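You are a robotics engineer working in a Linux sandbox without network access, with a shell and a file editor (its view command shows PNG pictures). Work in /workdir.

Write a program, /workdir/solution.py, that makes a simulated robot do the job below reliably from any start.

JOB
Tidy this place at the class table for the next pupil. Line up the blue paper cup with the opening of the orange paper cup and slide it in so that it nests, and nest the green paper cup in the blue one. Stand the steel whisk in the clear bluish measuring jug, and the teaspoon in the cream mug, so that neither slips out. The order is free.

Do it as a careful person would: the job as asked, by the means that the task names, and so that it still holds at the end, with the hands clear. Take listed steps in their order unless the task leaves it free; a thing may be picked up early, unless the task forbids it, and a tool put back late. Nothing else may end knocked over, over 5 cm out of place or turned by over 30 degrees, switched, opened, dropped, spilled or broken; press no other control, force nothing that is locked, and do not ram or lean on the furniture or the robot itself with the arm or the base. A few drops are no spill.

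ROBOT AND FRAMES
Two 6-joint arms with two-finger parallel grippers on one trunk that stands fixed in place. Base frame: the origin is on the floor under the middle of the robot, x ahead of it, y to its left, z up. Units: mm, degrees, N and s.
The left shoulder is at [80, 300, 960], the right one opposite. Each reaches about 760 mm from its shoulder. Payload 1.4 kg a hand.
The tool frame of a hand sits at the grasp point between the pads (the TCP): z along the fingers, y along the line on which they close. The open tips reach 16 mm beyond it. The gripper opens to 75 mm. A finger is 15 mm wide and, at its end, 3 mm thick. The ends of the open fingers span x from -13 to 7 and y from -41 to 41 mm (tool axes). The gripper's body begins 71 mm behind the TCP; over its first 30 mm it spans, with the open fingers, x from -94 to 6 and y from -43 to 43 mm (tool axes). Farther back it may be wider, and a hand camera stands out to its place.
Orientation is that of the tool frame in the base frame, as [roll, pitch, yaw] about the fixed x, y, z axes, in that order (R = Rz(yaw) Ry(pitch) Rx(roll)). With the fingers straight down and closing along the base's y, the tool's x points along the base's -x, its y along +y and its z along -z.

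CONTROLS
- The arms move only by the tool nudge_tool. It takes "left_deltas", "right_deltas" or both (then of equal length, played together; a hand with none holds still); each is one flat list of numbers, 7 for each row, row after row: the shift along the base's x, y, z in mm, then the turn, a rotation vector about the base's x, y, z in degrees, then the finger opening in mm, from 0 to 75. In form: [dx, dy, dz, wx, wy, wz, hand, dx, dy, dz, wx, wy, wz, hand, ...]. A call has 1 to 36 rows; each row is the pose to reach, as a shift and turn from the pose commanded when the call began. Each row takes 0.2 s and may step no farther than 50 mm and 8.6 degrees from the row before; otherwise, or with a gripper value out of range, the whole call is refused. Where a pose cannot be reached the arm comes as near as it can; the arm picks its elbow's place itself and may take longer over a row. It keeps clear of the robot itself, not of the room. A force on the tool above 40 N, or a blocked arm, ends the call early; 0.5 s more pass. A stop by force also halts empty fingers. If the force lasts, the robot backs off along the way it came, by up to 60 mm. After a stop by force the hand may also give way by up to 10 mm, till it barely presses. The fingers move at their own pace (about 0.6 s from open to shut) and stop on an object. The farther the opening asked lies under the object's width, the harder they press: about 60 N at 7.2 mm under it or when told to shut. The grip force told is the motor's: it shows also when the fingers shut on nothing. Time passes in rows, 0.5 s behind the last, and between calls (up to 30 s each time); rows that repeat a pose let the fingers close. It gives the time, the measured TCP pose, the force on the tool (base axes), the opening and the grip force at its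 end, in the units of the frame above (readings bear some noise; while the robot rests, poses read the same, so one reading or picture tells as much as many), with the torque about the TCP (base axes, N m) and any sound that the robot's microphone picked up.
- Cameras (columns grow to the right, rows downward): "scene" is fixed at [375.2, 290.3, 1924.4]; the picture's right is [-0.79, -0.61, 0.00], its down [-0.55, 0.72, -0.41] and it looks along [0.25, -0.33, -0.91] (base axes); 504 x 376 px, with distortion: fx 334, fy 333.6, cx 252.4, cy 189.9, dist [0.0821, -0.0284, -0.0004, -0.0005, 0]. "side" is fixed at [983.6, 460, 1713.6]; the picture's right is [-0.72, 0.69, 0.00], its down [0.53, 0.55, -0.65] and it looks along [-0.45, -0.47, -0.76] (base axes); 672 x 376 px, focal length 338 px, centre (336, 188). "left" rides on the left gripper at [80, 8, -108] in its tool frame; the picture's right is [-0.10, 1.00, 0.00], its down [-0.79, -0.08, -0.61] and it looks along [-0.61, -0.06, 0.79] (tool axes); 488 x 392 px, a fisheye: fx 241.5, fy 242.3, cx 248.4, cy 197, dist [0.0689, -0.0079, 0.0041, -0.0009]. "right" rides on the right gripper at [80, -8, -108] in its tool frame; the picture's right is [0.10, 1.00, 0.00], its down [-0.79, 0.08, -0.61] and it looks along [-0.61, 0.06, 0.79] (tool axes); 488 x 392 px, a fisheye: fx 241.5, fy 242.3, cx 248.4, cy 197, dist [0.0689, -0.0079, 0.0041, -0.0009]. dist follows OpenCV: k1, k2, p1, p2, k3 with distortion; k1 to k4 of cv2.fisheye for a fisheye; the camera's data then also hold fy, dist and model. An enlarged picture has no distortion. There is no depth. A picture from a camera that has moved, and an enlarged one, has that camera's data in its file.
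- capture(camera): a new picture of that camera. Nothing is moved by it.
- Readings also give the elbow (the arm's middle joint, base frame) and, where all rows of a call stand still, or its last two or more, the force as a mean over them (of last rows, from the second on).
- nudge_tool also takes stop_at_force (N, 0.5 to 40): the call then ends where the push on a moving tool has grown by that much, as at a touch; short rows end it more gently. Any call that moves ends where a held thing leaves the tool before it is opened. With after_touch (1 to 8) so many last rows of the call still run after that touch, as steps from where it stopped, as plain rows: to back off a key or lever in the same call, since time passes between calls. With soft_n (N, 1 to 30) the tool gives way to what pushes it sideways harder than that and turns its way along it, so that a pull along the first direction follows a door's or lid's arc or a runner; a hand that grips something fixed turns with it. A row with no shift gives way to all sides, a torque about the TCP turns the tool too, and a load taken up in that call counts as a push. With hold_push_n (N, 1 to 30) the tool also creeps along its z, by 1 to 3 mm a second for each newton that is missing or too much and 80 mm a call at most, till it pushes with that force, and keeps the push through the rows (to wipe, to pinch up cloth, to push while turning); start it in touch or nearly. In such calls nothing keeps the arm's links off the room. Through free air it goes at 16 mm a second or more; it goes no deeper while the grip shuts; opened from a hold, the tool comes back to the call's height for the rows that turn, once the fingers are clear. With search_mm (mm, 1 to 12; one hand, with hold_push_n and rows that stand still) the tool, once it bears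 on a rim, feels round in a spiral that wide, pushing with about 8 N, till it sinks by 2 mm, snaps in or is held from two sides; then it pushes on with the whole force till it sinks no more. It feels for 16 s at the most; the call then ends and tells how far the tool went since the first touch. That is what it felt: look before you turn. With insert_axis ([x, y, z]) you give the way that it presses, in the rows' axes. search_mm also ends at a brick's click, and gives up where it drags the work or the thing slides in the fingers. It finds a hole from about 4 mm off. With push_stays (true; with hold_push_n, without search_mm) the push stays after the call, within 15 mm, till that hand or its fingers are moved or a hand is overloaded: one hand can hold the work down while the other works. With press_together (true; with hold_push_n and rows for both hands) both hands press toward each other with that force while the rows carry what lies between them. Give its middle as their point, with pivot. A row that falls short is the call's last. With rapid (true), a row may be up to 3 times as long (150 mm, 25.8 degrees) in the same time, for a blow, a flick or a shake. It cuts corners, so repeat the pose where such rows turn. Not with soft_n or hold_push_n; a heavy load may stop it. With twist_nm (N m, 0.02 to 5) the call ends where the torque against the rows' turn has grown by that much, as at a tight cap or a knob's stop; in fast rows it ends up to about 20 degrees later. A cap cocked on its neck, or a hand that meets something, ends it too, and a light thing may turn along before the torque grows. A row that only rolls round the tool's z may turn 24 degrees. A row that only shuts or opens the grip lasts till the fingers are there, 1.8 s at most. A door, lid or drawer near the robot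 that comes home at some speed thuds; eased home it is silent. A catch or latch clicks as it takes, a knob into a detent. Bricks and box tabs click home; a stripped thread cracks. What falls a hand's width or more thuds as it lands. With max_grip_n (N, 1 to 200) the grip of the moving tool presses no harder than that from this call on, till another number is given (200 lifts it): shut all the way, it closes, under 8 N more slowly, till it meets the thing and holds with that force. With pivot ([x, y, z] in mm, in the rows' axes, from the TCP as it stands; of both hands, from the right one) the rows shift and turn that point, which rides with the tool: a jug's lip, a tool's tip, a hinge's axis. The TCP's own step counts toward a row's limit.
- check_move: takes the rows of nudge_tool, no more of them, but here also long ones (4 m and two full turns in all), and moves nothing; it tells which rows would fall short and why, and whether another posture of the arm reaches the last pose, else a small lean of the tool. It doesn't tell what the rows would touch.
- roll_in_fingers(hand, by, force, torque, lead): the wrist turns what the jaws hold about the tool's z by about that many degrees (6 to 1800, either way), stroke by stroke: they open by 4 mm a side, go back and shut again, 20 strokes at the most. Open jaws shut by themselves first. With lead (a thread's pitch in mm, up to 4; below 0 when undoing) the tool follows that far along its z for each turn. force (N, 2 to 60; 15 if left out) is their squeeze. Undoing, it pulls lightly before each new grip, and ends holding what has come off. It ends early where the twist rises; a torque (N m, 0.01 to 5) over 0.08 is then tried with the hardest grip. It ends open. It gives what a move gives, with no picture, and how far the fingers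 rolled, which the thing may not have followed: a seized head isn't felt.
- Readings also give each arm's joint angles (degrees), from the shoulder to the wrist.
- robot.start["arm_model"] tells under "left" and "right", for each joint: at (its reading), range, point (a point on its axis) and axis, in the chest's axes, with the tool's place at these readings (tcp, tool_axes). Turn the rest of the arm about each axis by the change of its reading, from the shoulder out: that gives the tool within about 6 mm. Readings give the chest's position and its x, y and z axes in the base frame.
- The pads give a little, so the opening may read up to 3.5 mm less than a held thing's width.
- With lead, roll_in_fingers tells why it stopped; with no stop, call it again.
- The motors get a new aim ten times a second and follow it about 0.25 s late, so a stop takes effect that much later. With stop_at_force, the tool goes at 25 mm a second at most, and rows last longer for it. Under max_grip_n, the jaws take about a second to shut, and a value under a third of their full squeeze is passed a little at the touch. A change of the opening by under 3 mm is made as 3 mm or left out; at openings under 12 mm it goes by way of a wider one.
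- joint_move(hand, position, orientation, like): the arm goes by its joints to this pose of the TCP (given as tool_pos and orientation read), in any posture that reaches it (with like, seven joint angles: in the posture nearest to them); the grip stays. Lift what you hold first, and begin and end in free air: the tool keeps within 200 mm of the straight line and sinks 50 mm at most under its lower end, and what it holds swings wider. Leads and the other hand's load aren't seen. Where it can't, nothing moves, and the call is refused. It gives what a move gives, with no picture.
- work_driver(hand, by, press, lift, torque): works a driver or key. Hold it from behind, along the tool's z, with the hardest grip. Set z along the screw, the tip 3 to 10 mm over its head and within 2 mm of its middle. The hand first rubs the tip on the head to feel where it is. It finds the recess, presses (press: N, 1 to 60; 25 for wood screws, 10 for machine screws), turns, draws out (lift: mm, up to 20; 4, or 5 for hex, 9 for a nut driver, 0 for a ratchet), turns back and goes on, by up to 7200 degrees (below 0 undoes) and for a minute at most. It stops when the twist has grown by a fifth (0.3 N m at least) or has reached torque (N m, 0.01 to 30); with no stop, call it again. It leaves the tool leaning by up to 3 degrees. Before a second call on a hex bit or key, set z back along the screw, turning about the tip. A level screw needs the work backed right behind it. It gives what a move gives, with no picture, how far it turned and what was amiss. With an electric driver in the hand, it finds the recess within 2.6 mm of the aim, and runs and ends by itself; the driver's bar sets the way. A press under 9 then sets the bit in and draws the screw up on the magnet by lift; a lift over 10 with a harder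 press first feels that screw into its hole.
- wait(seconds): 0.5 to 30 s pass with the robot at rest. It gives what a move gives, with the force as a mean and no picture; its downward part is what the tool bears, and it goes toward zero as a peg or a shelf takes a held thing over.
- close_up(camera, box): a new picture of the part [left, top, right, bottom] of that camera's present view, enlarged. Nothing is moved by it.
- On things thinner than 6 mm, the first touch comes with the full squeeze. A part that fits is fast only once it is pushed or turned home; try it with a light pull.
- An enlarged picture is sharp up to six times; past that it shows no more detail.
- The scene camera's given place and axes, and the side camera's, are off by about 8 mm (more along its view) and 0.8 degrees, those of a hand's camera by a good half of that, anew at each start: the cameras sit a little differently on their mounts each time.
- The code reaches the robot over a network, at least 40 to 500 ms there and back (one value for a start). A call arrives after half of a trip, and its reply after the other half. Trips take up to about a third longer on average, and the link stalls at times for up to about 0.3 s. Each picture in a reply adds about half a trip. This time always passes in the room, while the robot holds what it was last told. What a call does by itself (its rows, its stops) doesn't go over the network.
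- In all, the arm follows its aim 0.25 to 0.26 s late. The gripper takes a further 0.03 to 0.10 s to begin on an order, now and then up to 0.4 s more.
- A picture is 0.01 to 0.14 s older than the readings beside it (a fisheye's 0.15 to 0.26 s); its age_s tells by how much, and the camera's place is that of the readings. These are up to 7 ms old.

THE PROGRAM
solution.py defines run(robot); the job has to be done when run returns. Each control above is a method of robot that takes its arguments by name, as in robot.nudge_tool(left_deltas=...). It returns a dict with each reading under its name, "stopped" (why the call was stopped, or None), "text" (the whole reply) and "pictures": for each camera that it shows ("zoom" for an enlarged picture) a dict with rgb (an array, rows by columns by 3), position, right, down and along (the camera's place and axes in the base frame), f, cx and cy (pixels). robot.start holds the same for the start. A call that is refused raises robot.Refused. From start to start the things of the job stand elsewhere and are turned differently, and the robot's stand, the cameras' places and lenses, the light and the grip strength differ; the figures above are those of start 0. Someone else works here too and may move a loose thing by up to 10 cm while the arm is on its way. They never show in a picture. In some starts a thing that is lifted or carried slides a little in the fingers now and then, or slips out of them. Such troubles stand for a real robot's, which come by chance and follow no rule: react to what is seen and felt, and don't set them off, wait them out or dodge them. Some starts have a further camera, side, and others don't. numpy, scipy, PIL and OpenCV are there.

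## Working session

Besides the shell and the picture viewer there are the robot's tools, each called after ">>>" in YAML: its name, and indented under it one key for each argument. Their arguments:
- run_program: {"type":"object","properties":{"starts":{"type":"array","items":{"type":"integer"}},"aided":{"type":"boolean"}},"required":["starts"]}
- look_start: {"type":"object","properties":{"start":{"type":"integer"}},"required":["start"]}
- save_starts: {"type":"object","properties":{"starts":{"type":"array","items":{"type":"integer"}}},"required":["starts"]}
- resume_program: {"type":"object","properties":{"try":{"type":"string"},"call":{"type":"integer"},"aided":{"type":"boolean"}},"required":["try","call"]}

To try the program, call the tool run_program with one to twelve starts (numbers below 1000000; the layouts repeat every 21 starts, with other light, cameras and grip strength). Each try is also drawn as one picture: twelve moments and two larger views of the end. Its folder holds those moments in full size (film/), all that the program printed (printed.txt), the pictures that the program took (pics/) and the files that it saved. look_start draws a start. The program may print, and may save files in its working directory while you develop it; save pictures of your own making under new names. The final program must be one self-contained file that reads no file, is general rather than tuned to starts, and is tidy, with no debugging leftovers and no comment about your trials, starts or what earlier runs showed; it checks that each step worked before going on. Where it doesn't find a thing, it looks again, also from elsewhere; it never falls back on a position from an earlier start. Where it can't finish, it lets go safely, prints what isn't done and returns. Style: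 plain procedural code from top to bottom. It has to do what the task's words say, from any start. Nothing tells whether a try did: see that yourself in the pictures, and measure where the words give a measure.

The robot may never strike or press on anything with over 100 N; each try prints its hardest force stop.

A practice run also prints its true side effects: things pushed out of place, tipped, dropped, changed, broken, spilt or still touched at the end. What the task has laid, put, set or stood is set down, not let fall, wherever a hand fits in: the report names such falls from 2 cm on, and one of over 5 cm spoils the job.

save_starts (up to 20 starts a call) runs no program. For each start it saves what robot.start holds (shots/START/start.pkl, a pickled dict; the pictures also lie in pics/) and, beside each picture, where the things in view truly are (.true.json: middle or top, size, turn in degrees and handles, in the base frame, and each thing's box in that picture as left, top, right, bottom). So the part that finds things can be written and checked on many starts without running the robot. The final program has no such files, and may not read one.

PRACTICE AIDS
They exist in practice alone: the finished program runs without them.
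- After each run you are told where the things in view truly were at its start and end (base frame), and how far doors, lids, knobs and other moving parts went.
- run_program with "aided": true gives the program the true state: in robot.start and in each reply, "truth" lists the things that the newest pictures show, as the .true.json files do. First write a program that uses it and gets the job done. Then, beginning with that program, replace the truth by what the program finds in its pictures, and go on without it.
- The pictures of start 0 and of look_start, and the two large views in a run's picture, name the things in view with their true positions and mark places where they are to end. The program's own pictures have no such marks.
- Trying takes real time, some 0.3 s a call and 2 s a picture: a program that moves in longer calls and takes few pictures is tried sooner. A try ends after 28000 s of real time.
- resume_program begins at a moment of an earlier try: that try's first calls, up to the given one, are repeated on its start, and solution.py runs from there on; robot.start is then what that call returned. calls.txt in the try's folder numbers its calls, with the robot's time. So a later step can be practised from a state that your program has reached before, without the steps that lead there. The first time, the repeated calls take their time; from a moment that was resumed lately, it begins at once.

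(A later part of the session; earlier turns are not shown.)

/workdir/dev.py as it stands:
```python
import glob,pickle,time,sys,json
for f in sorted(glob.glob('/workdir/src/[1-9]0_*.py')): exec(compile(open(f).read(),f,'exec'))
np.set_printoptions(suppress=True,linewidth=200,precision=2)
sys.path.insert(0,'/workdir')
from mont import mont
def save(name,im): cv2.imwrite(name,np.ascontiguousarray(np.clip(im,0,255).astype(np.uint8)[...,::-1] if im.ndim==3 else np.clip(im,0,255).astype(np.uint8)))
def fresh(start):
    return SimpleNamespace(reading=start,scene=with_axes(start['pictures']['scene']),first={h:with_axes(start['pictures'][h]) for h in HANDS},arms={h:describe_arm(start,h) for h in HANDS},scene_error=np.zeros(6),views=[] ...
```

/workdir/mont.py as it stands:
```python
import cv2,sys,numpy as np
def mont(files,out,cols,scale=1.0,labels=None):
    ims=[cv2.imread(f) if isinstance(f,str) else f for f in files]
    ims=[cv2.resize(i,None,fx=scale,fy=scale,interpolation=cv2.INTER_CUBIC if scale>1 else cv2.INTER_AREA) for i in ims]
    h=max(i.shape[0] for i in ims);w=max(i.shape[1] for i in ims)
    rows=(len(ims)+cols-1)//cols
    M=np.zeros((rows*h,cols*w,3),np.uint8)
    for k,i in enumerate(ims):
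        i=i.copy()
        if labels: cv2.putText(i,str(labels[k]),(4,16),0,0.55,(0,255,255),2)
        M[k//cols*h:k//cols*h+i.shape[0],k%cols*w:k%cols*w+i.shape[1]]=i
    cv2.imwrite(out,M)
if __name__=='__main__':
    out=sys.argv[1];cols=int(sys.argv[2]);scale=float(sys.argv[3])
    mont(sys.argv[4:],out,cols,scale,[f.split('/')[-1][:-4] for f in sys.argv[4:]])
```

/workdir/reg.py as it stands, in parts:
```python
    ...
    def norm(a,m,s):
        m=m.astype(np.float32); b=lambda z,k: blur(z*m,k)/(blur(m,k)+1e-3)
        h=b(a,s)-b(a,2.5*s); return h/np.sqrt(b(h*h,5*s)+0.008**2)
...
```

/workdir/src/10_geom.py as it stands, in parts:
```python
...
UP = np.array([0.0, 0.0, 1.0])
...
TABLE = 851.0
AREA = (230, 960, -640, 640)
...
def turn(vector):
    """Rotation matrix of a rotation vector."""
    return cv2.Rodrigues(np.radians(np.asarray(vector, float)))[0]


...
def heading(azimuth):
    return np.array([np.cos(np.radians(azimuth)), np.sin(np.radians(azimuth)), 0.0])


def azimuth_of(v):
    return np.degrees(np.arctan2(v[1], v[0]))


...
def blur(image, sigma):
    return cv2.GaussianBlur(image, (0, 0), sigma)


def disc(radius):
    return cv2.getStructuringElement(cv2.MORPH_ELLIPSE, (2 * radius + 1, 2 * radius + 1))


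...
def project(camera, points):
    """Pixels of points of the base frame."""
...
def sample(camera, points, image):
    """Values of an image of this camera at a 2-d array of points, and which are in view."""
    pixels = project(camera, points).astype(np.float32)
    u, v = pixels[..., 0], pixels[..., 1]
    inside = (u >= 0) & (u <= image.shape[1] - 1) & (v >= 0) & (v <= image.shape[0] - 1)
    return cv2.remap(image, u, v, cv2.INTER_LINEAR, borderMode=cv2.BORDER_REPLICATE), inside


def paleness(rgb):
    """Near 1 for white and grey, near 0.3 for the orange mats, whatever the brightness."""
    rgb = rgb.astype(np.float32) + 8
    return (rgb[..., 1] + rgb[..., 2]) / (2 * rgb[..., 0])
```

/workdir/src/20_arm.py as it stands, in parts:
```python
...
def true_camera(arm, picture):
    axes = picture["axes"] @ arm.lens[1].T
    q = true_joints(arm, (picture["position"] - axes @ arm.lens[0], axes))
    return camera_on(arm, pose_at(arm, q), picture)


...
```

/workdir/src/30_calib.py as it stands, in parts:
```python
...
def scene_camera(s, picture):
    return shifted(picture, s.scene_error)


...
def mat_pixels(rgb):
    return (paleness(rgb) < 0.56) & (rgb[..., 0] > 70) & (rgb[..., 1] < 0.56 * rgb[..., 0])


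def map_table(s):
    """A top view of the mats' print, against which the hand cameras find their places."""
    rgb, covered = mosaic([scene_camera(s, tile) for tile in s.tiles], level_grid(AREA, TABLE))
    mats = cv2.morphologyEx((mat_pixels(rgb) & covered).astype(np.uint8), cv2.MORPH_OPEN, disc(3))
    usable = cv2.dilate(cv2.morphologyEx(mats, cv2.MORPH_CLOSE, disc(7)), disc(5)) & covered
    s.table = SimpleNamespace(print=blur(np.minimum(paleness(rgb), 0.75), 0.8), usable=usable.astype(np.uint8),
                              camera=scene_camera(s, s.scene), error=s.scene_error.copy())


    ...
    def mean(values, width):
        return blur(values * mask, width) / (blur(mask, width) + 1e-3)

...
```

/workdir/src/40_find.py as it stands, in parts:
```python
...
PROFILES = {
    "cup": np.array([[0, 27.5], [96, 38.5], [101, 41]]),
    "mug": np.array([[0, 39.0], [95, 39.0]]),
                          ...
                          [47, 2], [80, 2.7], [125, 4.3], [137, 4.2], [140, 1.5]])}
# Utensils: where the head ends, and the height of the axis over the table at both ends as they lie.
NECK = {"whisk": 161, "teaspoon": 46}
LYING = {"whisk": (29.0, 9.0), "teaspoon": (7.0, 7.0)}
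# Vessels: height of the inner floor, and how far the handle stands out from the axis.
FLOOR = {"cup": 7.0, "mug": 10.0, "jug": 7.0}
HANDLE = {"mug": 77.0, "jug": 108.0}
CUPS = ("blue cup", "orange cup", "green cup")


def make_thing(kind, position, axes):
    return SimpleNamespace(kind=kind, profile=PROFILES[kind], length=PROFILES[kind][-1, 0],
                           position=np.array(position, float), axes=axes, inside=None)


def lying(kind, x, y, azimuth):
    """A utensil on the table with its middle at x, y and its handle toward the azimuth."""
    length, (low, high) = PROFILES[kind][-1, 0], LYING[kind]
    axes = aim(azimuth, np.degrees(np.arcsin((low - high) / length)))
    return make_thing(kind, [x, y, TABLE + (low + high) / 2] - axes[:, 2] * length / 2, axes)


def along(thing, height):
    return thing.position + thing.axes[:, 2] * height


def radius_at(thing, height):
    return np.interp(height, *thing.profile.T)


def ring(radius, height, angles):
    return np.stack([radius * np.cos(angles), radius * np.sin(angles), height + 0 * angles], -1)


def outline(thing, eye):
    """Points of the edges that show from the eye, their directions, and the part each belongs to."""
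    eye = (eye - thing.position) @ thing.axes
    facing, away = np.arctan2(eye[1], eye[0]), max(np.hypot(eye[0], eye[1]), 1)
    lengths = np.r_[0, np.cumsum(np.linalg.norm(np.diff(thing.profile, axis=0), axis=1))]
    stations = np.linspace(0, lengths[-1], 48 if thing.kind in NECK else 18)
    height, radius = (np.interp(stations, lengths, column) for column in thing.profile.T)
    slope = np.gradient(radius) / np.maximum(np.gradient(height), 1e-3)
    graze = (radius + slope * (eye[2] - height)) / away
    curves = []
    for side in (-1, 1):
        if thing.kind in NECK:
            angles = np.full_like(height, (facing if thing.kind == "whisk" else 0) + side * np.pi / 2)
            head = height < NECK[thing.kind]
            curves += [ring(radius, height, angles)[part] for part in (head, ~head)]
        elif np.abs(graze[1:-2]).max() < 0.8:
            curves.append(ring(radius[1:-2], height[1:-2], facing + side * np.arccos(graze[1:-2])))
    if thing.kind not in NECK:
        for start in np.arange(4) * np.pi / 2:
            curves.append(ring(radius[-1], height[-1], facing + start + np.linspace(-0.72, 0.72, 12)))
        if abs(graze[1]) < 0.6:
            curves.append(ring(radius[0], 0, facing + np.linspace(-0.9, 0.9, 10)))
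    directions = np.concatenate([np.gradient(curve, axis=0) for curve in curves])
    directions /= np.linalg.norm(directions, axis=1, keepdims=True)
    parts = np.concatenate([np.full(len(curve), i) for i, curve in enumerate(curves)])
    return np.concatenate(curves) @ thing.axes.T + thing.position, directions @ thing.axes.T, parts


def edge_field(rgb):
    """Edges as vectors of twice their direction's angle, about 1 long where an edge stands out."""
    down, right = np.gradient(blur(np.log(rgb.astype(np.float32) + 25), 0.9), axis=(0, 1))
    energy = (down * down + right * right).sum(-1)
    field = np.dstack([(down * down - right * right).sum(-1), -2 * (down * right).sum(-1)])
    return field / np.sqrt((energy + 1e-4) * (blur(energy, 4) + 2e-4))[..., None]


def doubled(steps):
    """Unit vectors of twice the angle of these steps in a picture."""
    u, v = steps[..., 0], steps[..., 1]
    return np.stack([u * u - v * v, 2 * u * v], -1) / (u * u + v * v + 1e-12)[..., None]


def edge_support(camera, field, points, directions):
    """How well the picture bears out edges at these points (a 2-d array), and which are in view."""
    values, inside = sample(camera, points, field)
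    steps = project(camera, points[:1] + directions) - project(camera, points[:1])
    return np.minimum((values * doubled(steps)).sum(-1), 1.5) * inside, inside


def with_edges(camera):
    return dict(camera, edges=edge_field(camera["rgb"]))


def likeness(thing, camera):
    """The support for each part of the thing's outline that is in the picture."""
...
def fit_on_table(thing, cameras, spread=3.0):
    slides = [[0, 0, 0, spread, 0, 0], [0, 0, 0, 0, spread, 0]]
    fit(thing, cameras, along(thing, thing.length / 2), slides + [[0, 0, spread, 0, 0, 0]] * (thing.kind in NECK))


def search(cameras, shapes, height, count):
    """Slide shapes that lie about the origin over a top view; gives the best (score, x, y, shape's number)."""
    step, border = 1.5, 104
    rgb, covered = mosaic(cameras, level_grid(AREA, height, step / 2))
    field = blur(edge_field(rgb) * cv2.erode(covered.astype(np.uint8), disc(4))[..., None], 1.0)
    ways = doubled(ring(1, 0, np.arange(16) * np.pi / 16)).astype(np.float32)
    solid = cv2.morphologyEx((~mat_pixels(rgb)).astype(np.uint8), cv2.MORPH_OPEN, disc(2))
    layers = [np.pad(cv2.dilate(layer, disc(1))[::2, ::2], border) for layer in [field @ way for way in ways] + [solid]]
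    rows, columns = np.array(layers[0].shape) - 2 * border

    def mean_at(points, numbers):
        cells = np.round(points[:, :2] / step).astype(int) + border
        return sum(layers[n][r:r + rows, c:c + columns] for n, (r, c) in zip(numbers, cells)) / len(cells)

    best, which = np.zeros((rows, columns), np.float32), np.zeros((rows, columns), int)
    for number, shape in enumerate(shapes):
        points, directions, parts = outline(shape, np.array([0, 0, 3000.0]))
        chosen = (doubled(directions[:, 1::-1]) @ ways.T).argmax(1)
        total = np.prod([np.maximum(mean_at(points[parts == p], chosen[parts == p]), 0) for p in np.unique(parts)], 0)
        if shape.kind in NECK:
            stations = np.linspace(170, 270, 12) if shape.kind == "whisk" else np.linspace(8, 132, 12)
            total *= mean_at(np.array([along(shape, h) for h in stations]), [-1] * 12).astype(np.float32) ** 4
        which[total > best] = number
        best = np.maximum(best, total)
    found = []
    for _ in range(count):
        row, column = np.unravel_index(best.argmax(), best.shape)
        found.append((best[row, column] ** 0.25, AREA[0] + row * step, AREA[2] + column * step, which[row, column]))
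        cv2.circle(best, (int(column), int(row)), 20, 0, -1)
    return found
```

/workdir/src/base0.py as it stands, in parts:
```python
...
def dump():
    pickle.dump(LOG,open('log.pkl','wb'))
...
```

```bash
cd /workdir && python3 - <<'EOF'
p='src/40_find.py'; t=open(p).read()
a=t.index('def outline('); b=t.index('def edge_field')
t=t[:a]+'''def outline(thing, eye):
    """Points of the edges that show from the eye, their directions, and the part each belongs to."""
    eye = (eye - thing.position) @ thing.axes
    facing, away = np.arctan2(eye[1], eye[0]), max(np.hypot(eye[0], eye[1]), 1)
    curves = []
    for (low, high, count), side in product(PARTS.get(thing.kind, [(6, thing.length - 8, 14)]), (-1, 1)):
        height = np.linspace(low, high, count)
        radius = radius_at(thing, height)
        graze = (radius + np.gradient(radius, height) * (eye[2] - height)) / away
        if thing.kind in PARTS:
            curves.append(ring(radius, height, (facing if thing.kind == "whisk" else 0) + side * np.pi / 2))
        elif np.abs(graze).max() < 0.8:
            curves.append(ring(radius, height, facing + side * np.arccos(graze)))
    if thing.kind not in PARTS:
        top, rim = thing.profile[-1]
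        curves += [ring(rim, top, facing + quarter * np.pi / 2 + np.linspace(-0.72, 0.72, 12)) for quarter in range(4)]
        if abs(graze[0]) < 0.6:
            curves.append(ring(thing.profile[0, 1], 0, facing + np.linspace(-0.9, 0.9, 10)))
    directions = np.concatenate([np.gradient(curve, axis=0) for curve in curves])
    directions /= np.linalg.norm(directions, axis=1, keepdims=True)
    parts = np.concatenate([np.full(len(curve), i) for i, curve in enumerate(curves)])
    return np.concatenate(curves) @ thing.axes.T + thing.position, directions @ thing.axes.T, parts


'''+t[b:]
t=t.replace('''# Utensils: where the head ends, and the height of the axis over the table at both ends as they lie.
NECK = {"whisk": 161, "teaspoon": 46}
''','''# Utensils: telling stretches of the outline (from, to, points), and the height of both ends as they lie.
PARTS = {"whisk": [(1, 24, 8), (35, 150, 14), (172, 272, 16)], "teaspoon": [(1, 13, 7), (32, 45, 7), (52, 137, 16)]}
''')
t=t.replace('''    return np.stack([radius * np.cos(angles), radius * np.sin(angles), height + 0 * angles], -1)''','''    return np.stack(np.broadcast_arrays(radius * np.cos(angles), radius * np.sin(angles), height), -1)''')
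t=t.replace('in NECK','in PARTS')
t=t.replace('''        total = np.prod([np.maximum(mean_at(points[parts == p], chosen[parts == p]), 0) for p in np.unique(parts)], 0)
''','''        logs = [np.log(np.maximum(mean_at(points[parts == p], chosen[parts == p]), 0.1)) for p in np.unique(parts)]
        total = np.exp(np.mean(logs, 0))
''').replace('.astype(np.float32) ** 4','').replace('best[row, column] ** 0.25','best[row, column]')
open(p,'w').write(t)
EOF
OMP_NUM_THREADS=1 python3 tsearch.py | grep -v "cup \[\|jug \["
```

```text
start 0
   whisk [(0.94, 'hisk3:4', 228.0), (0.87, '(630,200)', 0.0), (0.65, '(930,-88)', 276.0), (0.61, '(458,-192)', 226.0)] [228]
   teaspoon [(1.0, 'poon5:1', 108.0), (0.79, '(929,-30)', 96.0), (0.75, '(394,-265)', 48.0), (0.71, '(299,88)', 231.0)] [109]
8.5
start 3
   whisk [(0.96, 'hisk3:5', 256.0), (0.75, '(504,196)', 358.0), (0.66, '(560,185)', 4.0), (0.65, '(486,-217)', 262.0)] [254]
   teaspoon [(0.87, 'poon5:1', 321.0), (0.75, '(938,-36)', 264.0), (0.66, '(340,120)', 273.0), (0.65, '(467,-330)', 75.0)] [316]
8.0
start 5
   whisk [(0.95, 'hisk3:3', 110.0), (0.62, '(832,-434)', 284.0), (0.55, '(692,98)', 4.0), (0.54, '(839,-468)', 282.0)] [109]
   teaspoon [(0.76, 'poon5:3', 357.0), (0.7, '(854,-424)', 261.0), (0.7, '(324,-214)', 102.0), (0.6, '(850,-458)', 93.0)] [354]
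7.6
start 6
   whisk [(0.95, 'hisk3:2', 92.0), (0.75, '(664,143)', 356.0), (0.74, '(812,132)', 4.0), (0.66, '(743,131)', 4.0)] [90]
   teaspoon [(1.01, 'poon5:2', 0.0), (0.62, '(380,-90)', 276.0), (0.62, '(380,-262)', 81.0), (0.62, '(665,138)', 183.0)] [359]
8.9
start 8
   whisk [(0.98, 'hisk3:2', 82.0), (0.68, '(568,240)', 0.0), (0.57, '(614,234)', 4.0), (0.55, '(474,-80)', 268.0)] [82]
   teaspoon [(1.04, 'poon5:1', 318.0), (0.75, '(408,287)', 123.0), (0.66, '(449,-265)', 84.0), (0.66, 'hisk3:13', 255.0)] [317]
8.2
start 10
   whisk [(1.04, 'hisk3:3', 92.0), (0.73, '(558,148)', 358.0), (0.69, '(924,191)', 274.0), (0.66, '(918,236)', 274.0)] [90]
   teaspoon [(1.09, 'poon5:3', 0.0), (0.8, '(912,126)', 273.0), (0.8, '(905,221)', 96.0), (0.77, '(874,-82)', 264.0)] [359]
7.5
start 15
   whisk [(1.08, 'hisk3:4', 66.0), (0.63, '(944,-42)', 272.0), (0.62, '(942,-160)', 86.0), (0.61, '(467,-97)', 240.0)] [64]
   teaspoon [(0.83, 'poon5:2', 6.0), (0.77, '(947,30)', 273.0), (0.71, '(440,-134)', 243.0), (0.67, 'hisk3:12', 240.0)] [4]
10.0
start 19
   whisk [(1.02, 'hisk3:5', 90.0), (0.69, '(930,-102)', 276.0), (0.61, '(653,196)', 182.0), (0.59, '(544,185)', 4.0)] [88]
   teaspoon [(0.92, 'poon5:1', 93.0), (0.73, '(930,-37)', 96.0), (0.69, '(911,-350)', 264.0), (0.65, 'hisk3:13', 264.0)] [91]
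7.8
```

```bash
cd /workdir && python3 - <<'EOF'
p='src/40_find.py'; t=open(p).read()
a=t.index('    field = blur(edge_field(rgb) * cv2.erode'); b=t.index('    rows, columns = np.array(layers')
t=t[:a]+'''    field = edge_field(rgb) * cv2.erode(covered.astype(np.uint8), disc(4))[..., None]
    strength = np.linalg.norm(field, axis=-1) + 1e-6
    ways = doubled(ring(1, 0, np.arange(16) * np.pi / 16)).astype(np.float32)
    layers = [blur((np.maximum(field @ way / strength, 0) ** 4 - 0.19) * strength * 1.25, 1.0) for way in ways]
    layers.append(cv2.morphologyEx((~mat_pixels(rgb)).astype(np.uint8), cv2.MORPH_OPEN, disc(2)))
    layers = [np.pad(cv2.dilate(layer, disc(1))[::2, ::2], border) for layer in layers]
'''+t[b:]
open(p,'w').write(t)
EOF
OMP_NUM_THREADS=1 python3 tsearch.py
```

```text
start 0
   cup [(1.39, ' cup0:1'), (1.3, ' cup2:0'), (1.24, ' cup1:2'), (0.65, '(672,-242)'), (0.54, 'mug6:5'), (0.49, '(698,-54)')]
   jug [(1.09, ' jug4:2'), (0.37, '(616,-100)'), (0.33, '(706,-40)')]
   whisk [(0.81, 'hisk3:4', 228.0), (0.6, '(630,200)', 0.0), (0.47, '(456,-193)', 224.0), (0.44, '(910,-66)', 92.0)] [228]
   teaspoon [(0.77, 'poon5:1', 108.0), (0.57, '(930,-30)', 96.0), (0.44, '(300,80)', 234.0), (0.43, '(935,-124)', 270.0)] [109]
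10.6
start 3
   cup [(1.47, ' cup1:1'), (1.31, ' cup0:2'), (1.28, ' cup2:2'), (0.68, 'mug6:2'), (0.44, '(684,-277)'), (0.3, '(317,-295)')]
   jug [(1.04, ' jug4:1'), (0.42, '(647,-121)'), (0.34, '(612,2)')]
   whisk [(0.84, 'hisk3:5', 256.0), (0.56, '(521,198)', 356.0), (0.5, '(562,185)', 4.0), (0.45, '(485,-218)', 262.0)] [254]
   teaspoon [(0.66, 'poon5:1', 321.0), (0.4, '(340,102)', 276.0), (0.37, '(336,66)', 285.0), (0.37, '(298,56)', 237.0)] [316]
9.9
start 5
   cup [(1.44, ' cup2:0'), (1.31, ' cup1:1'), (1.3, ' cup0:1'), (0.59, '(692,-282)'), (0.47, 'mug6:6'), (0.34, '(714,-86)')]
   jug [(1.14, ' jug4:0'), (0.41, '(590,-187)'), (0.37, '(738,-73)')]
   whisk [(0.79, 'hisk3:3', 110.0), (0.46, '(704,95)', 4.0), (0.45, '(832,-434)', 284.0), (0.42, '(532,94)', 176.0)] [109]
   teaspoon [(0.57, 'poon5:3', 357.0), (0.47, '(854,-424)', 261.0), (0.37, '(324,-217)', 105.0), (0.37, '(848,-385)', 264.0)] [354]
9.2
start 6
   cup [(1.22, ' cup0:2'), (1.18, ' cup1:1'), (1.17, ' cup2:2'), (0.69, 'mug6:4'), (0.42, '(686,-92)'), (0.42, '(684,-241)')]
   jug [(0.96, ' jug4:3'), (0.53, '(683,440)'), (0.35, '(650,-188)')]
   whisk [(0.86, 'hisk3:2', 92.0), (0.55, '(815,132)', 4.0), (0.53, '(743,131)', 4.0), (0.53, '(672,144)', 356.0)] [90]
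   teaspoon [(0.8, 'poon5:2', 0.0), (0.4, '(378,354)', 282.0), (0.39, '(713,152)', 0.0), (0.38, '(382,-438)', 84.0)] [359]
10.6
start 8
   cup [(1.21, ' cup1:2'), (1.02, ' cup2:1'), (0.97, ' cup0:1'), (0.7, 'mug6:1'), (0.66, ' jug4:12'), (0.37, '(446,258)')]
   jug [(1.15, ' jug4:2'), (0.38, '(684,-102)'), (0.35, '(292,-80)')]
   whisk [(0.85, 'hisk3:2', 82.0), (0.52, '(568,240)', 0.0), (0.45, '(716,233)', 4.0), (0.44, '(628,233)', 4.0)] [82]
   teaspoon [(0.86, 'poon5:1', 318.0), (0.48, '(413,275)', 120.0), (0.41, '(455,-204)', 252.0), (0.41, '(449,-265)', 84.0)] [317]
9.8
start 10
   cup [(1.29, ' cup1:2'), (1.26, ' cup2:1'), (1.21, ' cup0:1'), (0.84, 'mug6:3'), (0.39, '(578,-76)'), (0.39, '(521,58)')]
   jug [(1.0, ' jug4:2'), (0.4, '(536,-168)'), (0.39, '(558,197)')]
   whisk [(0.89, 'hisk3:3', 92.0), (0.56, '(563,143)', 0.0), (0.49, '(658,137)', 4.0), (0.45, '(692,136)', 4.0)] [90]
   teaspoon [(0.91, 'poon5:2', 0.0), (0.5, '(906,126)', 267.0), (0.48, '(874,-80)', 264.0), (0.46, '(904,221)', 99.0)] [359]
8.2
start 15
   cup [(1.48, ' cup2:1'), (1.45, ' cup0:0'), (1.38, ' cup1:1'), (0.67, 'mug6:3'), (0.53, '(724,-108)'), (0.35, '(294,148)')]
   jug [(0.98, ' jug4:1'), (0.33, '(322,137)'), (0.32, '(698,4)')]
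   whisk [(0.96, 'hisk3:4', 66.0), (0.49, '(946,-42)', 270.0), (0.44, '(912,-61)', 92.0), (0.44, '(408,-229)', 70.0)] [64]
   teaspoon [(0.58, 'poon5:2', 6.0), (0.5, '(920,-276)', 270.0), (0.47, '(947,30)', 273.0), (0.45, '(388,-266)', 69.0)] [4]
11.0
start 19
   cup [(1.49, ' cup1:1'), (1.23, ' cup2:2'), (1.19, ' cup0:1'), (0.78, 'mug6:2'), (0.6, '(695,-242)'), (0.33, '(678,506)')]
   jug [(1.22, ' jug4:2'), (0.41, '(629,-127)'), (0.37, '(612,498)')]
   whisk [(0.89, 'hisk3:3', 90.0), (0.44, '(576,185)', 4.0), (0.44, '(912,32)', 266.0), (0.43, '(544,185)', 4.0)] [88]
   teaspoon [(0.72, 'poon5:1', 93.0), (0.44, 'hisk3:11', 282.0), (0.44, '(929,-38)', 96.0), (0.41, '(294,-22)', 234.0)] [91]
9.8
```

```bash
cd /workdir && python3 - <<'EOF'
p='src/40_find.py'; t=open(p).read()
t=t.replace('''        top, rim = thing.profile[-1]
        curves += [ring(rim, top, facing + quarter * np.pi / 2 + np.linspace(-0.72, 0.72, 12)) for quarter in range(4)]
''','''        curves += [ring(rim, thing.length, facing + quarter * np.pi / 2 + np.linspace(-0.72, 0.72, 12))
                   for rim, quarter in product(RIMS[thing.kind], range(4))]
''')
t=t.replace('''# Vessels: height of the inner floor, and how far the handle stands out from the axis.
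''','''# Vessels: radii of the rim's edges, height of the inner floor, and how far the handle stands out.
RIMS = {"cup": (41.0,), "mug": (35.5, 39.0), "jug": (60.0,)}
''')
open(p,'w').write(t)
EOF
cat > t.py <<'EOF'
exec(open('dev.py').read())
G=pickle.load(open('gauge.pkl','rb'))
def draw(cam,things,scale=2):
    im=cv2.resize(np.ascontiguousarray(cam['rgb'][...,::-1]),None,fx=scale,fy=scale,interpolation=cv2.INTER_CUBIC)
    for th in things:
        for u,v in project(cam,outline(th,cam['position'])[0]): 
            if abs(u)<2000 and abs(v)<2000: cv2.circle(im,(int((u+.5)*scale),int((v+.5)*scale)),1,(0,255,0),-1)
    return im
for n in (3,):
    s=pickle.load(open(f'runs/006_start{n}/state2.pkl','rb'))
    cams=[with_edges(scene_camera(s,t)) for t in s.tiles]
    hv=[with_edges(true_camera(v.arm,v.picture)) for v in s.views]
    things=[]
    for kind,cnt in (('cup',3),('jug',1),('mug',4)):
        th=make_thing(kind,[0,0,0],np.eye(3))
        for sc,x,y,_ in search(cams,[th],TABLE+th.length,cnt):
            if all(np.hypot(x-t.position[0],y-t.position[1])>60 for t in things): things.append(make_thing(kind,[x,y,TABLE],np.eye(3))); print(kind,sc)
    for kind,z in (('whisk',870),('teaspoon',858)):
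        yaws=np.arange(0,360,3)
        sc,x,y,i=search(cams,[lying(kind,0,0,w) for w in yaws],z,1)[0]; things.append(lying(kind,x,y,yaws[i]))
    for th in things:
        p0=th.position.copy(); t0=time.time(); fit_on_table(th,cams); p1=th.position.copy(); fit_on_table(th,hv); print(th.kind,p0,p1-p0,th.position-p1,round(time.time()-t0,2))
        print('   ',[likeness(th,c).round(1).tolist() for c in cams if len(likeness(th,c))][:2]); print('   ',[round(float(likeness(th,c).mean()),2) for c in hv if len(likeness(th,c))])
    mont([draw(hv[i],things) for i in (0,3,6,9)],'v/a.png',2,1)
EOF
OMP_NUM_THREADS=1 python3 t.py
```

```text
cup 1.4712851
cup 1.3119359
cup 1.279583
jug 1.042468
mug 0.89628726
cup [647.  95. 851.] [ 0.13 -0.08  0.  ] [ 0.84 -0.89  0.  ] 0.8
    [[1.5, 1.5, 1.5, 1.5], [1.5]]
    [1.32, 1.16, 1.11, 1.29, 1.16, 1.34, 0.58, 0.92, 0.35, 1.08, 1.35, 0.83]
cup [402.5 209.  851. ] [ 0.3  -0.03  0.  ] [1.12 0.65 0.  ] 0.74
    [[1.5, 1.5, 1.4, 1.5]]
    [1.49, 1.19, 1.24, 1.23, 0.66, 0.47, 1.17]
cup [785.  282.5 851. ] [-1.02 -0.68  0.  ] [-0.16  0.07  0.  ] 0.82
    [[1.1, 1.1, 0.8, 1.5, 1.5, 1.5, 1.4]]
    [1.25, 1.28, 1.39, 1.3, 0.54, 0.41, 0.31, 1.02, 0.88, 1.1, 0.67]
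jug [ 701.  -314.5  851. ] [0.4  1.07 0.  ] [ 1.91 -1.77  0.  ] 0.87
    [[1.5, 1.1, 1.0, 1.4, 0.8, 1.4, 0.9], [1.5, 1.0, 1.5, 0.9]]
    [0.97, 0.57, 0.41, 1.17, 1.23, 1.05, 1.11, 1.34, 0.7, 1.28, 0.4]
mug [600.5 -29.5 851. ] [0.05 0.86 0.  ] [ 0.91 -0.29  0.  ] 1.21
    [[1.5, 1.2, 1.5, 1.2, 0.6, 1.0, 1.2, 1.3, 1.5, 1.3, 1.5], [1.5, 1.5, 1.0, 1.3, 1.3, 1.5]]
    [1.21, 1.38, 0.57, 1.36, 1.36, 1.41, 1.21, 1.25, 0.68, 1.18, 1.37, 1.32]
whisk [ 522.05 -132.73  880.  ] [-2.26  4.63  0.  ] [0.3  4.23 0.  ] 0.83
    [[1.2, 1.2, 0.9, 1.3], [1.2, 0.9, 1.2, 1.3]]
    [0.87, 0.54, 0.89, 0.56, 0.84, 0.78, 1.16, 0.93, 0.82]
teaspoon [382.6  100.05 858.  ] [1.26 0.12 0.  ] [0.5  5.08 0.  ] 0.71
    [[0.9, 1.1, 0.6, 1.1, 1.2, 1.3], [0.9, 1.0, 0.6, 1.2, 1.2, 1.3]]
    [0.97, 0.79, 0.95, 1.02, 1.38, 1.23, 0.7, 1.12, 1.42, 1.19]
```

View /workdir/v/a.png

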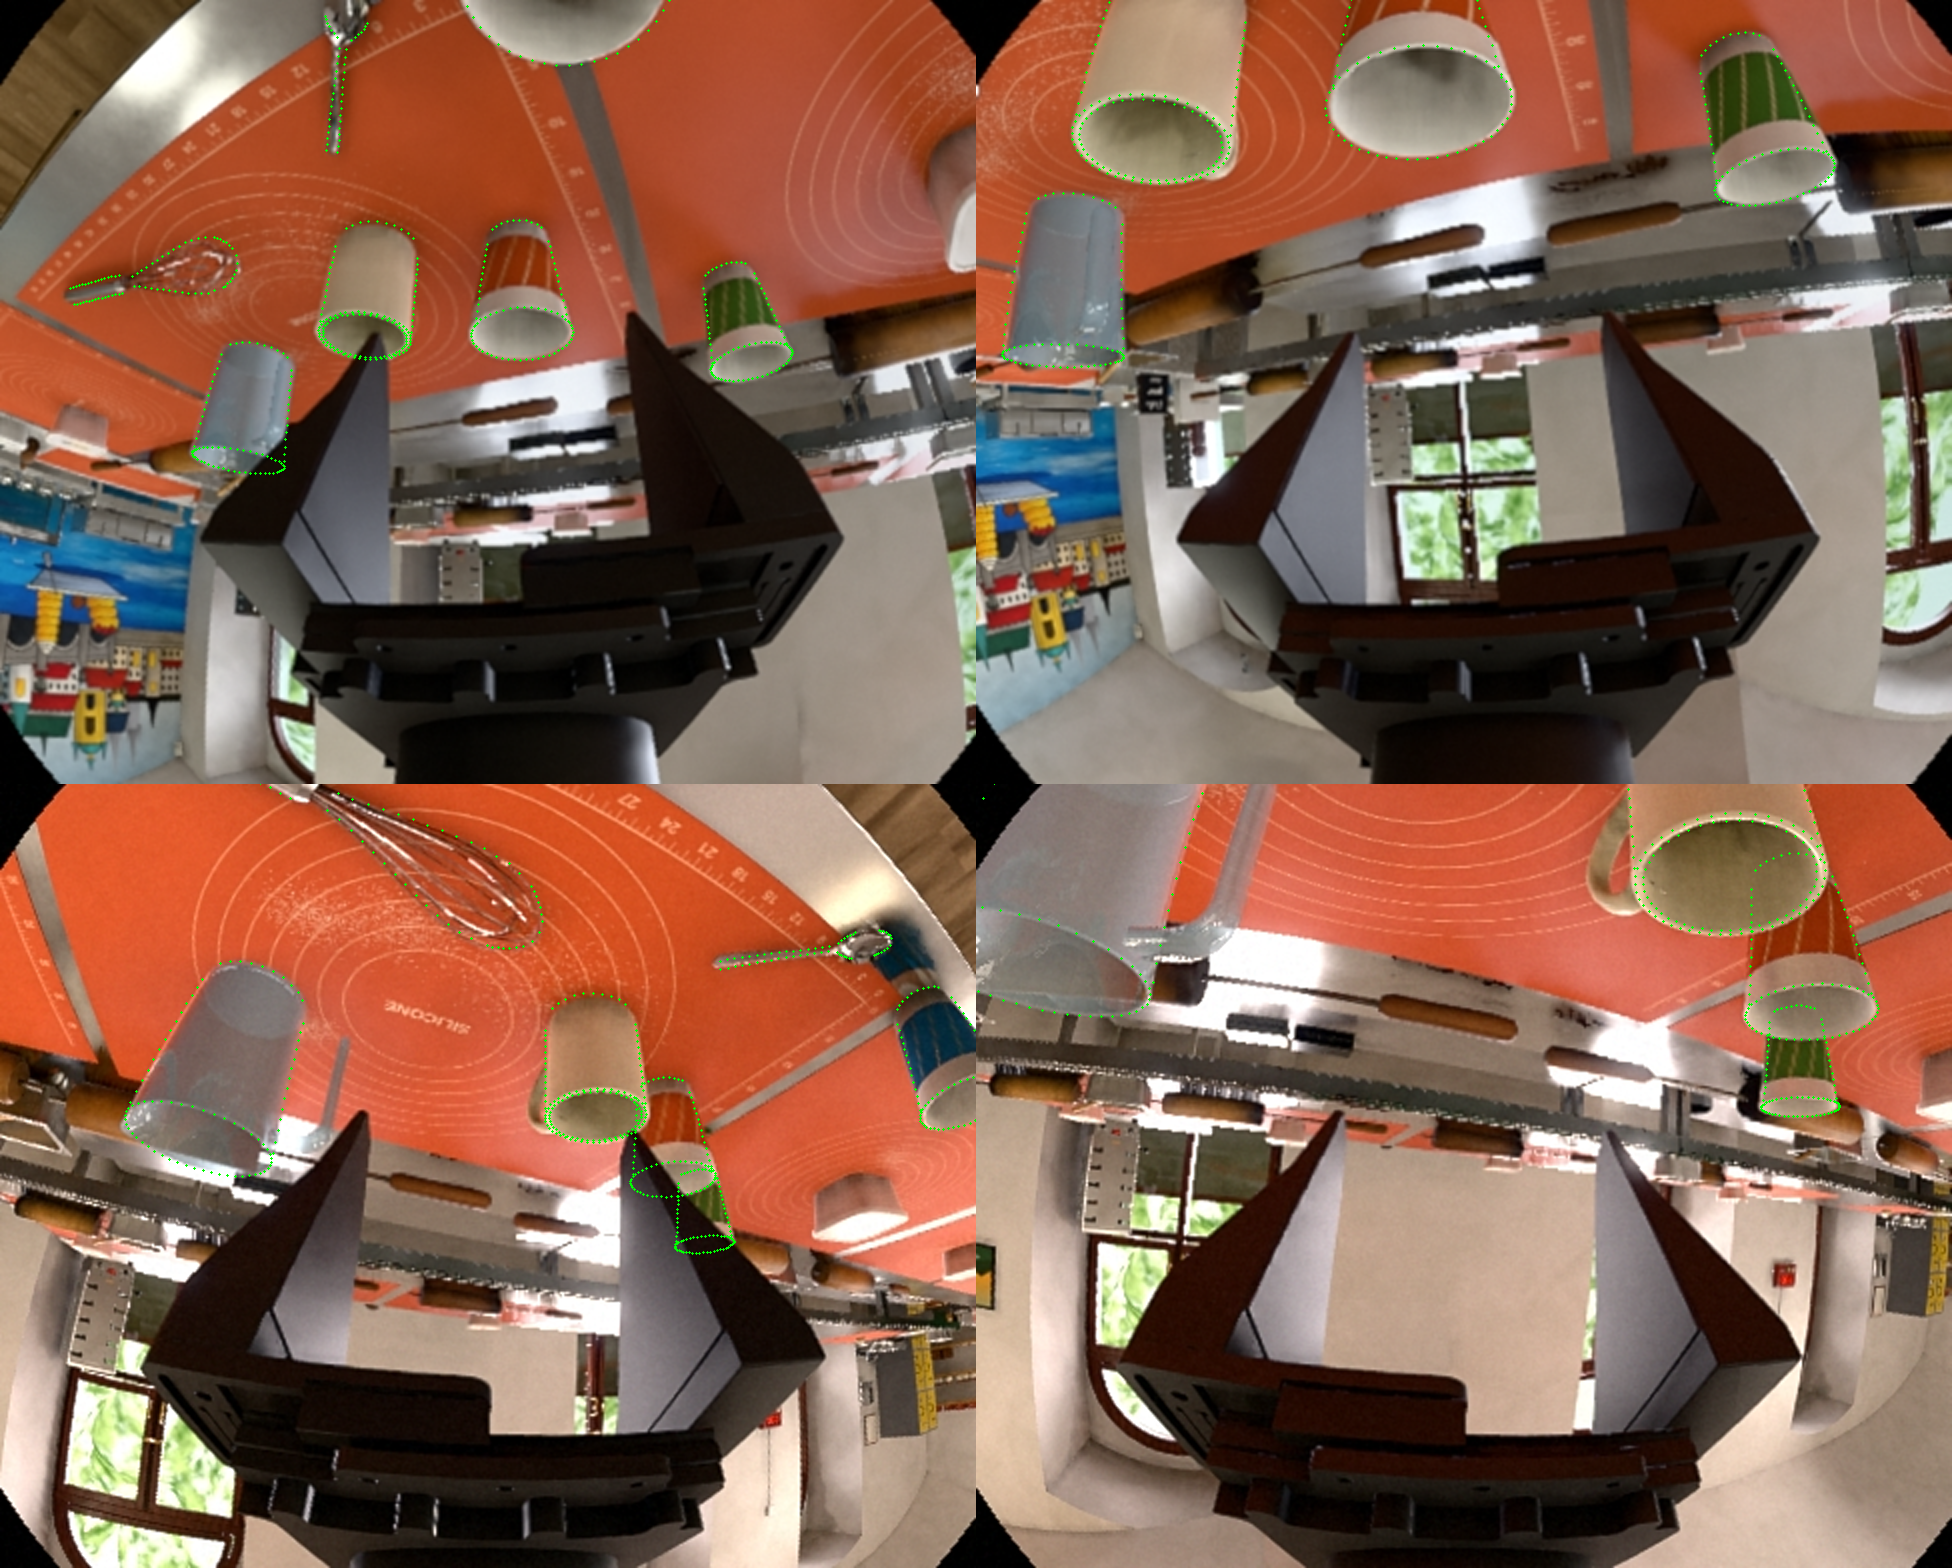

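```bash
cd /workdir && python3 - <<'EOF'
p='src/40_find.py'; t=open(p).read()
t=t.replace('"cup": np.array([[0, 27.5], [96, 38.5], [101, 41]]),','"cup": np.array([[0, 27.5], [80, 37], [82, 39], [101, 41]]),')
t=t.replace('''    if thing.kind not in PARTS:
        curves += [ring(rim''','''    if thing.kind in PARTS:
        across = (facing if thing.kind == "whisk" else 0) + np.pi / 2
        curves += [ring(np.linspace(-half, half, 6), height, across) for height, half in ENDS[thing.kind]]
    else:
        curves += [ring(rim''')
t=t.replace('''LYING =''','''ENDS = {"whisk": [(162, 6), (274, 8)], "teaspoon": [(139.5, 2.5)]}
LYING =''')
t=t.replace('''def search(cameras, shapes, height, count):''','''def search(s, cameras, shapes, height, count):''')
t=t.replace('''    found = []
    for _ in range(count):''','''    best *= s.table.top[(np.arange(rows) * step).astype(int)][:, (np.arange(columns) * step).astype(int)]
    found = []
    for _ in range(count):''')
t+='''

def candidates(s, cameras, kind, count=5):
    """The likeliest places of a kind of thing on the table, best first, as (score, thing)."""
    if kind in PARTS:
        turns = np.arange(0, 360, 2 if kind == "whisk" else 3)
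        found = search(s, cameras, [lying(kind, 0, 0, a) for a in turns], TABLE + np.mean(LYING[kind]), count)
        return [(score, lying(kind, x, y, turns[i])) for score, x, y, i in found]
    shape = make_thing(kind, np.zeros(3), np.eye(3))
    found = search(s, cameras, [shape], TABLE + shape.length, count)
    return [(score, make_thing(kind, [x, y, TABLE], np.eye(3))) for score, x, y, _ in found]


def colour_votes(thing, cameras):
    """The shares of a vessel's wall that look blue, orange, green and cream."""
    seen = [np.zeros((0, 3))]
    for camera in cameras:
        eye = (camera["position"] - thing.position) @ thing.axes
        height, angle = np.meshgrid(np.linspace(25, 72, 8), np.arctan2(eye[1], eye[0]) + np.linspace(-0.6, 0.6, 8))
        rgb, inside = sample(camera, ring(radius_at(thing, height), height, angle) @ thing.axes.T + thing.position, camera["rgb"])
        seen.append(rgb[inside & (rgb.max(-1) > 35)] + 8.0)
    rgb = np.concatenate(seen)
    nearest = np.linalg.norm((rgb / rgb.sum(1, keepdims=True))[:, None] - COLOURS, axis=-1).argmin(1)
    return np.bincount(nearest, minlength=len(COLOURS))[:4] / max(len(rgb), 1)


def find_handle(thing, cameras):
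    """The azimuth at which a handle hides the mat in most of the pictures."""
    reach = np.linspace(HANDLE[thing.kind] - 22, HANDLE[thing.kind] - 5, 6)
    heights = thing.length - np.array([14, 14, 16, 19, 24, 34])
    angles = np.radians(np.arange(0, 360, 4))[:, None]
    points, open_mat = ring(reach, heights, angles) + thing.position, 0
    for camera in cameras:
        mat, inside = sample(camera, points, mat_pixels(camera["rgb"]).astype(np.float32))
        open_mat += (mat * inside).sum(1) * (1 if camera.get("model") == "fisheye" else 3)
    return 4.0 * (open_mat + np.roll(open_mat, 1) + np.roll(open_mat, -1)).argmin()
'''
t=t.replace('''CUPS = ("blue cup", "orange cup", "green cup")
''','''CUPS = ("blue cup", "orange cup", "green cup")
# Shares of red, green and blue in the three cups' colours, in cream and in grey.
COLOURS = np.array([[0.16, 0.35, 0.49], [0.6, 0.26, 0.14], [0.34, 0.48, 0.18], [0.4, 0.34, 0.26], [0.33, 0.32, 0.35]])
''')
open(p,'w').write(t)
p='src/30_calib.py'; t=open(p).read()
t=t.replace('''    s.table = SimpleNamespace(print=blur(np.minimum(paleness(rgb), 0.75), 0.8), usable=usable.astype(np.uint8),
''','''    wide = cv2.morphologyEx(cv2.morphologyEx(mats, cv2.MORPH_CLOSE, disc(7)), cv2.MORPH_OPEN, np.ones((70, 70)))
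    rows = np.flatnonzero(wide.sum(1) > 100)
    top = np.zeros_like(mats)
    top[max(rows[0] - 60, 0):rows[-1]] = 1
    s.table = SimpleNamespace(print=blur(np.minimum(paleness(rgb), 0.75), 0.8), usable=usable.astype(np.uint8), top=top,
''')
open(p,'w').write(t)
EOF
cat > t.py <<'EOF'
exec(open('dev.py').read())
G=pickle.load(open('gauge.pkl','rb'))
for n in (0,3,5,6,8,10,15,19):
    s=pickle.load(open(f'runs/006_start{n}/state2.pkl','rb')); map_table(s); pickle.dump(s,open(f'runs/006_start{n}/state2.pkl','wb'))
    cams=[with_edges(scene_camera(s,t)) for t in s.tiles]; a,P,Q=G[n]
    hv=[with_edges(true_camera(v.arm,v.picture)) for v in s.views]
    T={}
    for t in s.truth:
        if 'centre' in t and 'yaw' in t:
            c=turn([0,0,a])@np.r_[t['centre'][:2]-P,0]+np.r_[Q,0]-{'mug':19,'measuring jug':15}.get(t['name'],0)*heading(t['yaw']); T[t['name']+str(len(T))]=(c[:2],t['yaw']+a)
    def near(th):
        x,y=along(th,th.length/2)[:2]
        k=min(T,key=lambda k:np.hypot(*(T[k][0]-[x,y]))); d=np.hypot(*(T[k][0]-[x,y])); return (f'{k[-5:]}:{d:.0f}' if d<15 else f'({x:.0f},{y:.0f})'),round(T[k][1]%360)
    r=np.flatnonzero(s.table.top[:,0]); print('start',n,r[0]+AREA[0],r[-1]+AREA[0])
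    for sc,th in candidates(s,cams,'cup',3): print('   cup',near(th)[0],colour_votes(th,hv),end='')
    print()
    for kind in ('mug','jug'):
        C=[(sc,th) for sc,th in candidates(s,cams,kind) if 'cup' not in near(th)[0]]
        th=C[0][1]; fit_on_table(th,cams+hv); print('  ',kind,[round(float(c[0]),2) for c in C[:2]],near(th),find_handle(th,cams+hv),find_handle(th,cams),colour_votes(th,hv))
    for kind in PARTS:
        C=candidates(s,cams,kind,3); th=C[0][1]; fit_on_table(th,cams); a1=near(th)[0]; fit_on_table(th,cams+hv);print('  ',kind,[round(float(c[0]),2) for c in C],a1,near(th),round((azimuth_of(th.axes[:,2])+180)%360))
EOF
OMP_NUM_THREADS=1 python3 t.py
```

```text
start 0 329 906
   cup  cup0:1 [0.73 0.   0.   0.  ]   cup  cup2:0 [0.   0.   0.75 0.2 ]   cup  cup1:2 [0.   0.96 0.   0.03]
   mug [0.82, 0.44] ('mug6:4', 31) 32.0 32.0 [0.   0.04 0.   0.9 ]
   jug [1.09, 0.37] (' jug4:2', 127) 128.0 104.0 [0.   0.01 0.   0.11]
   whisk [0.58, 0.38, 0.35] hisk3:2 ('hisk3:2', 48) 46
   teaspoon [0.7, 0.35, 0.35] poon5:0 ('poon5:0', 289) 289
start 3 350 911
   cup  cup1:1 [0.   0.79 0.   0.13]   cup  cup0:2 [0.77 0.   0.   0.  ]   cup  cup2:2 [0.   0.07 0.73 0.2 ]
   mug [0.9, 0.27] ('mug6:3', 343) 344.0 344.0 [0. 0. 0. 1.]
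   jug [1.04, 0.42] (' jug4:1', 101) 100.0 100.0 [0.   0.   0.   0.11]
   whisk [0.53, 0.36, 0.35] hisk3:3 ('hisk3:4', 74) 76
   teaspoon [0.65, 0.36, 0.33] poon5:1 ('poon5:1', 136) 139
start 5 278 841
   cup  cup2:0 [0.   0.02 0.59 0.36]   cup  cup1:1 [0.   0.98 0.   0.02]   cup  cup0:1 [0.48 0.   0.   0.03]
   mug [0.79, 0.54] ('mug6:2', 219) 216.0 216.0 [0.   0.03 0.   0.9 ]
   jug [1.14, 0.41] (' jug4:1', 51) 52.0 104.0 [0.   0.   0.   0.11]
   whisk [0.56, 0.38, 0.33] hisk3:4 ('hisk3:3', 289) 290
   teaspoon [0.5, 0.36, 0.31] poon5:1 ('poon5:1', 174) 176
start 6 397 958
   cup  cup0:2 [0.8 0.  0.  0. ]   cup  cup1:1 [0.   0.93 0.   0.03]   cup  cup2:2 [0.   0.   0.68 0.11]
   mug [0.91, 0.43] ('mug6:2', 179) 180.0 180.0 [0.   0.02 0.   0.85]
   jug [0.96, 0.53] (' jug4:3', 180) 180.0 180.0 [0.   0.01 0.   0.08]
   whisk [0.76, 0.37, 0.36] hisk3:1 ('hisk3:3', 270) 270
   teaspoon [0.73, 0.37, 0.33] poon5:2 ('poon5:2', 179) 181
start 8 389 958
   cup  cup1:2 [0.   0.9  0.   0.01]   cup  cup2:1 [0.   0.06 0.71 0.13]   cup  cup0:1 [0.75 0.   0.   0.18]
   mug [0.88, 0.41] ('mug6:1', 156) 156.0 156.0 [0.   0.02 0.   0.92]
   jug [1.15, 0.38] (' jug4:2', 51) 52.0 52.0 [0.   0.   0.   0.05]
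   whisk [0.69, 0.35, 0.34] hisk3:1 ('hisk3:0', 262) 263
   teaspoon [0.84, 0.38, 0.34] poon5:2 ('poon5:2', 137) 137
start 10 293 857
   cup  cup1:2 [0. 1. 0. 0.]   cup  cup2:1 [0.   0.1  0.48 0.39]   cup  cup0:1 [0.62 0.   0.   0.  ]
   mug [0.88, 0.36] ('mug6:3', 179) 180.0 176.0 [0.   0.   0.   0.87]
   jug [1.0, 0.4] (' jug4:3', 180) 180.0 148.0 [0.   0.02 0.   0.37]
   whisk [0.73, 0.36, 0.35] hisk3:2 ('hisk3:3', 270) 271
   teaspoon [0.79, 0.43, 0.35] poon5:2 ('poon5:2', 179) 181
start 15 338 903
   cup  cup2:1 [0.   0.   0.81 0.16]   cup  cup0:0 [0.77 0.   0.   0.01]   cup  cup1:1 [0.   0.9  0.   0.02]
   mug [0.96, 0.35] ('mug6:2', 10) 12.0 12.0 [0. 0. 0. 1.]
   jug [0.98, 0.32] (' jug4:1', 184) 184.0 184.0 [0.   0.03 0.   0.4 ]
   whisk [0.6, 0.36, 0.33] hisk3:3 ('hisk3:2', 244) 245
   teaspoon [0.55, 0.36, 0.35] poon5:1 ('poon5:1', 184) 187
start 19 340 903
   cup  cup1:1 [0.   0.99 0.   0.01]   cup  cup2:2 [0.   0.06 0.81 0.13]   cup  cup0:1 [0.64 0.   0.   0.01]
   mug [0.89, 0.41] ('mug6:3', 318) 316.0 316.0 [0.   0.   0.   0.95]
   jug [1.22, 0.41] (' jug4:1', 238) 240.0 236.0 [0.   0.   0.   0.13]
   whisk [0.68, 0.34, 0.31] hisk3:3 ('hisk3:2', 268) 269
   teaspoon [0.54, 0.36, 0.33] poon5:1 ('poon5:1', 271) 273
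```

```bash
cd /workdir && cat > t.py <<'EOF'
exec(open('dev.py').read())
G=pickle.load(open('gauge.pkl','rb'))
D={k:[] for k in PARTS}
for n in (0,3,5,6,8,10,15,19):
    s=pickle.load(open(f'runs/006_start{n}/state2.pkl','rb')); a,P,Q=G[n]
    cams=[with_edges(scene_camera(s,t)) for t in s.tiles]+[with_edges(true_camera(v.arm,v.picture)) for v in s.views]
    for t in s.truth:
        if t['name'] in PARTS:
            c=turn([0,0,a])@np.r_[t['centre'][:2]-P,0]+np.r_[Q,0]; th=lying(t['name'],c[0],c[1],t['yaw']+a+180); fit_on_table(th,cams)
            dz,dx,dy=np.meshgrid(np.arange(-8,8.1,1),np.arange(-6,6.1,1),np.arange(-3,3.1,1),indexing='ij')
            off=(dz[...,None]*UP+dx[...,None]*th.axes[:,2]+dy[...,None]*th.axes[:,1]).reshape(-1,3)
            tot=0
            for cam in cams:
                pts,dirs,parts=outline(th,cam['position']); v,ins=edge_support(cam,cam['edges'],pts+off[:,None],dirs); tot=tot+v
            h=(pts-th.position)@th.axes[:,2]; out=[]
            for lo,hi in ([(0,25),(30,90),(90,155),(160,164),(170,220),(220,273),(273.5,275)] if t['name']=='whisk' else [(0,46),(50,70),(70,90),(90,110),(110,138),(139,141)]):
                m=(h>=lo)&(h<=hi); sc=tot[:,m].mean(1); k=sc.argmax(); out.append((round(along(th,(lo+hi)/2)[2]+dz.ravel()[k]-TABLE),int(dx.ravel()[k])))
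            D[t['name']].append(out); 
for k in D:
    print(k)
    for o in D[k]: print('  ',o)
EOF
OMP_NUM_THREADS=1 python3 t.py
```

```text
whisk
   [(31, 3), (29, -1), (24, -4), (22, -1), (17, 0), (7, -5), (18, 6)]
   [(32, -3), (17, -3), (19, -3), (22, -3), (17, -5), (13, -6), (15, 6)]
   [(33, 2), (25, -3), (23, -6), (21, 1), (8, 6), (7, -6), (15, 5)]
   [(31, 6), (28, 6), (15, 3), (26, 0), (11, 4), (9, -6), (15, 1)]
   [(33, 4), (28, 3), (27, -2), (22, -1), (17, 4), (13, -2), (16, 1)]
   [(33, 4), (20, 3), (19, -2), (23, 1), (11, 3), (9, -5), (12, 1)]
   [(25, 3), (25, 5), (24, -6), (23, 0), (15, 3), (12, -6), (18, 2)]
   [(33, 6), (24, 5), (21, -2), (23, 0), (18, 6), (11, -6), (15, 1)]
teaspoon
   [(10, -1), (8, 6), (6, -5), (3, 1), (2, -6), (4, 0)]
   [(8, 0), (12, 6), (10, 2), (8, -6), (3, -5), (4, 0)]
   [(9, -2), (8, 6), (7, -5), (4, 5), (3, -6), (6, 0)]
   [(11, -1), (7, 6), (6, -3), (4, -6), (1, -6), (6, -1)]
   [(10, 0), (10, 6), (8, 3), (6, -6), (3, -4), (4, 0)]
   [(10, 1), (13, 1), (8, -1), (4, -2), (2, -4), (3, 1)]
   [(11, -1), (11, 5), (10, -6), (3, 3), (2, -6), (5, 1)]
   [(11, 0), (12, 5), (11, -6), (5, -2), (3, -6), (2, 3)]
```

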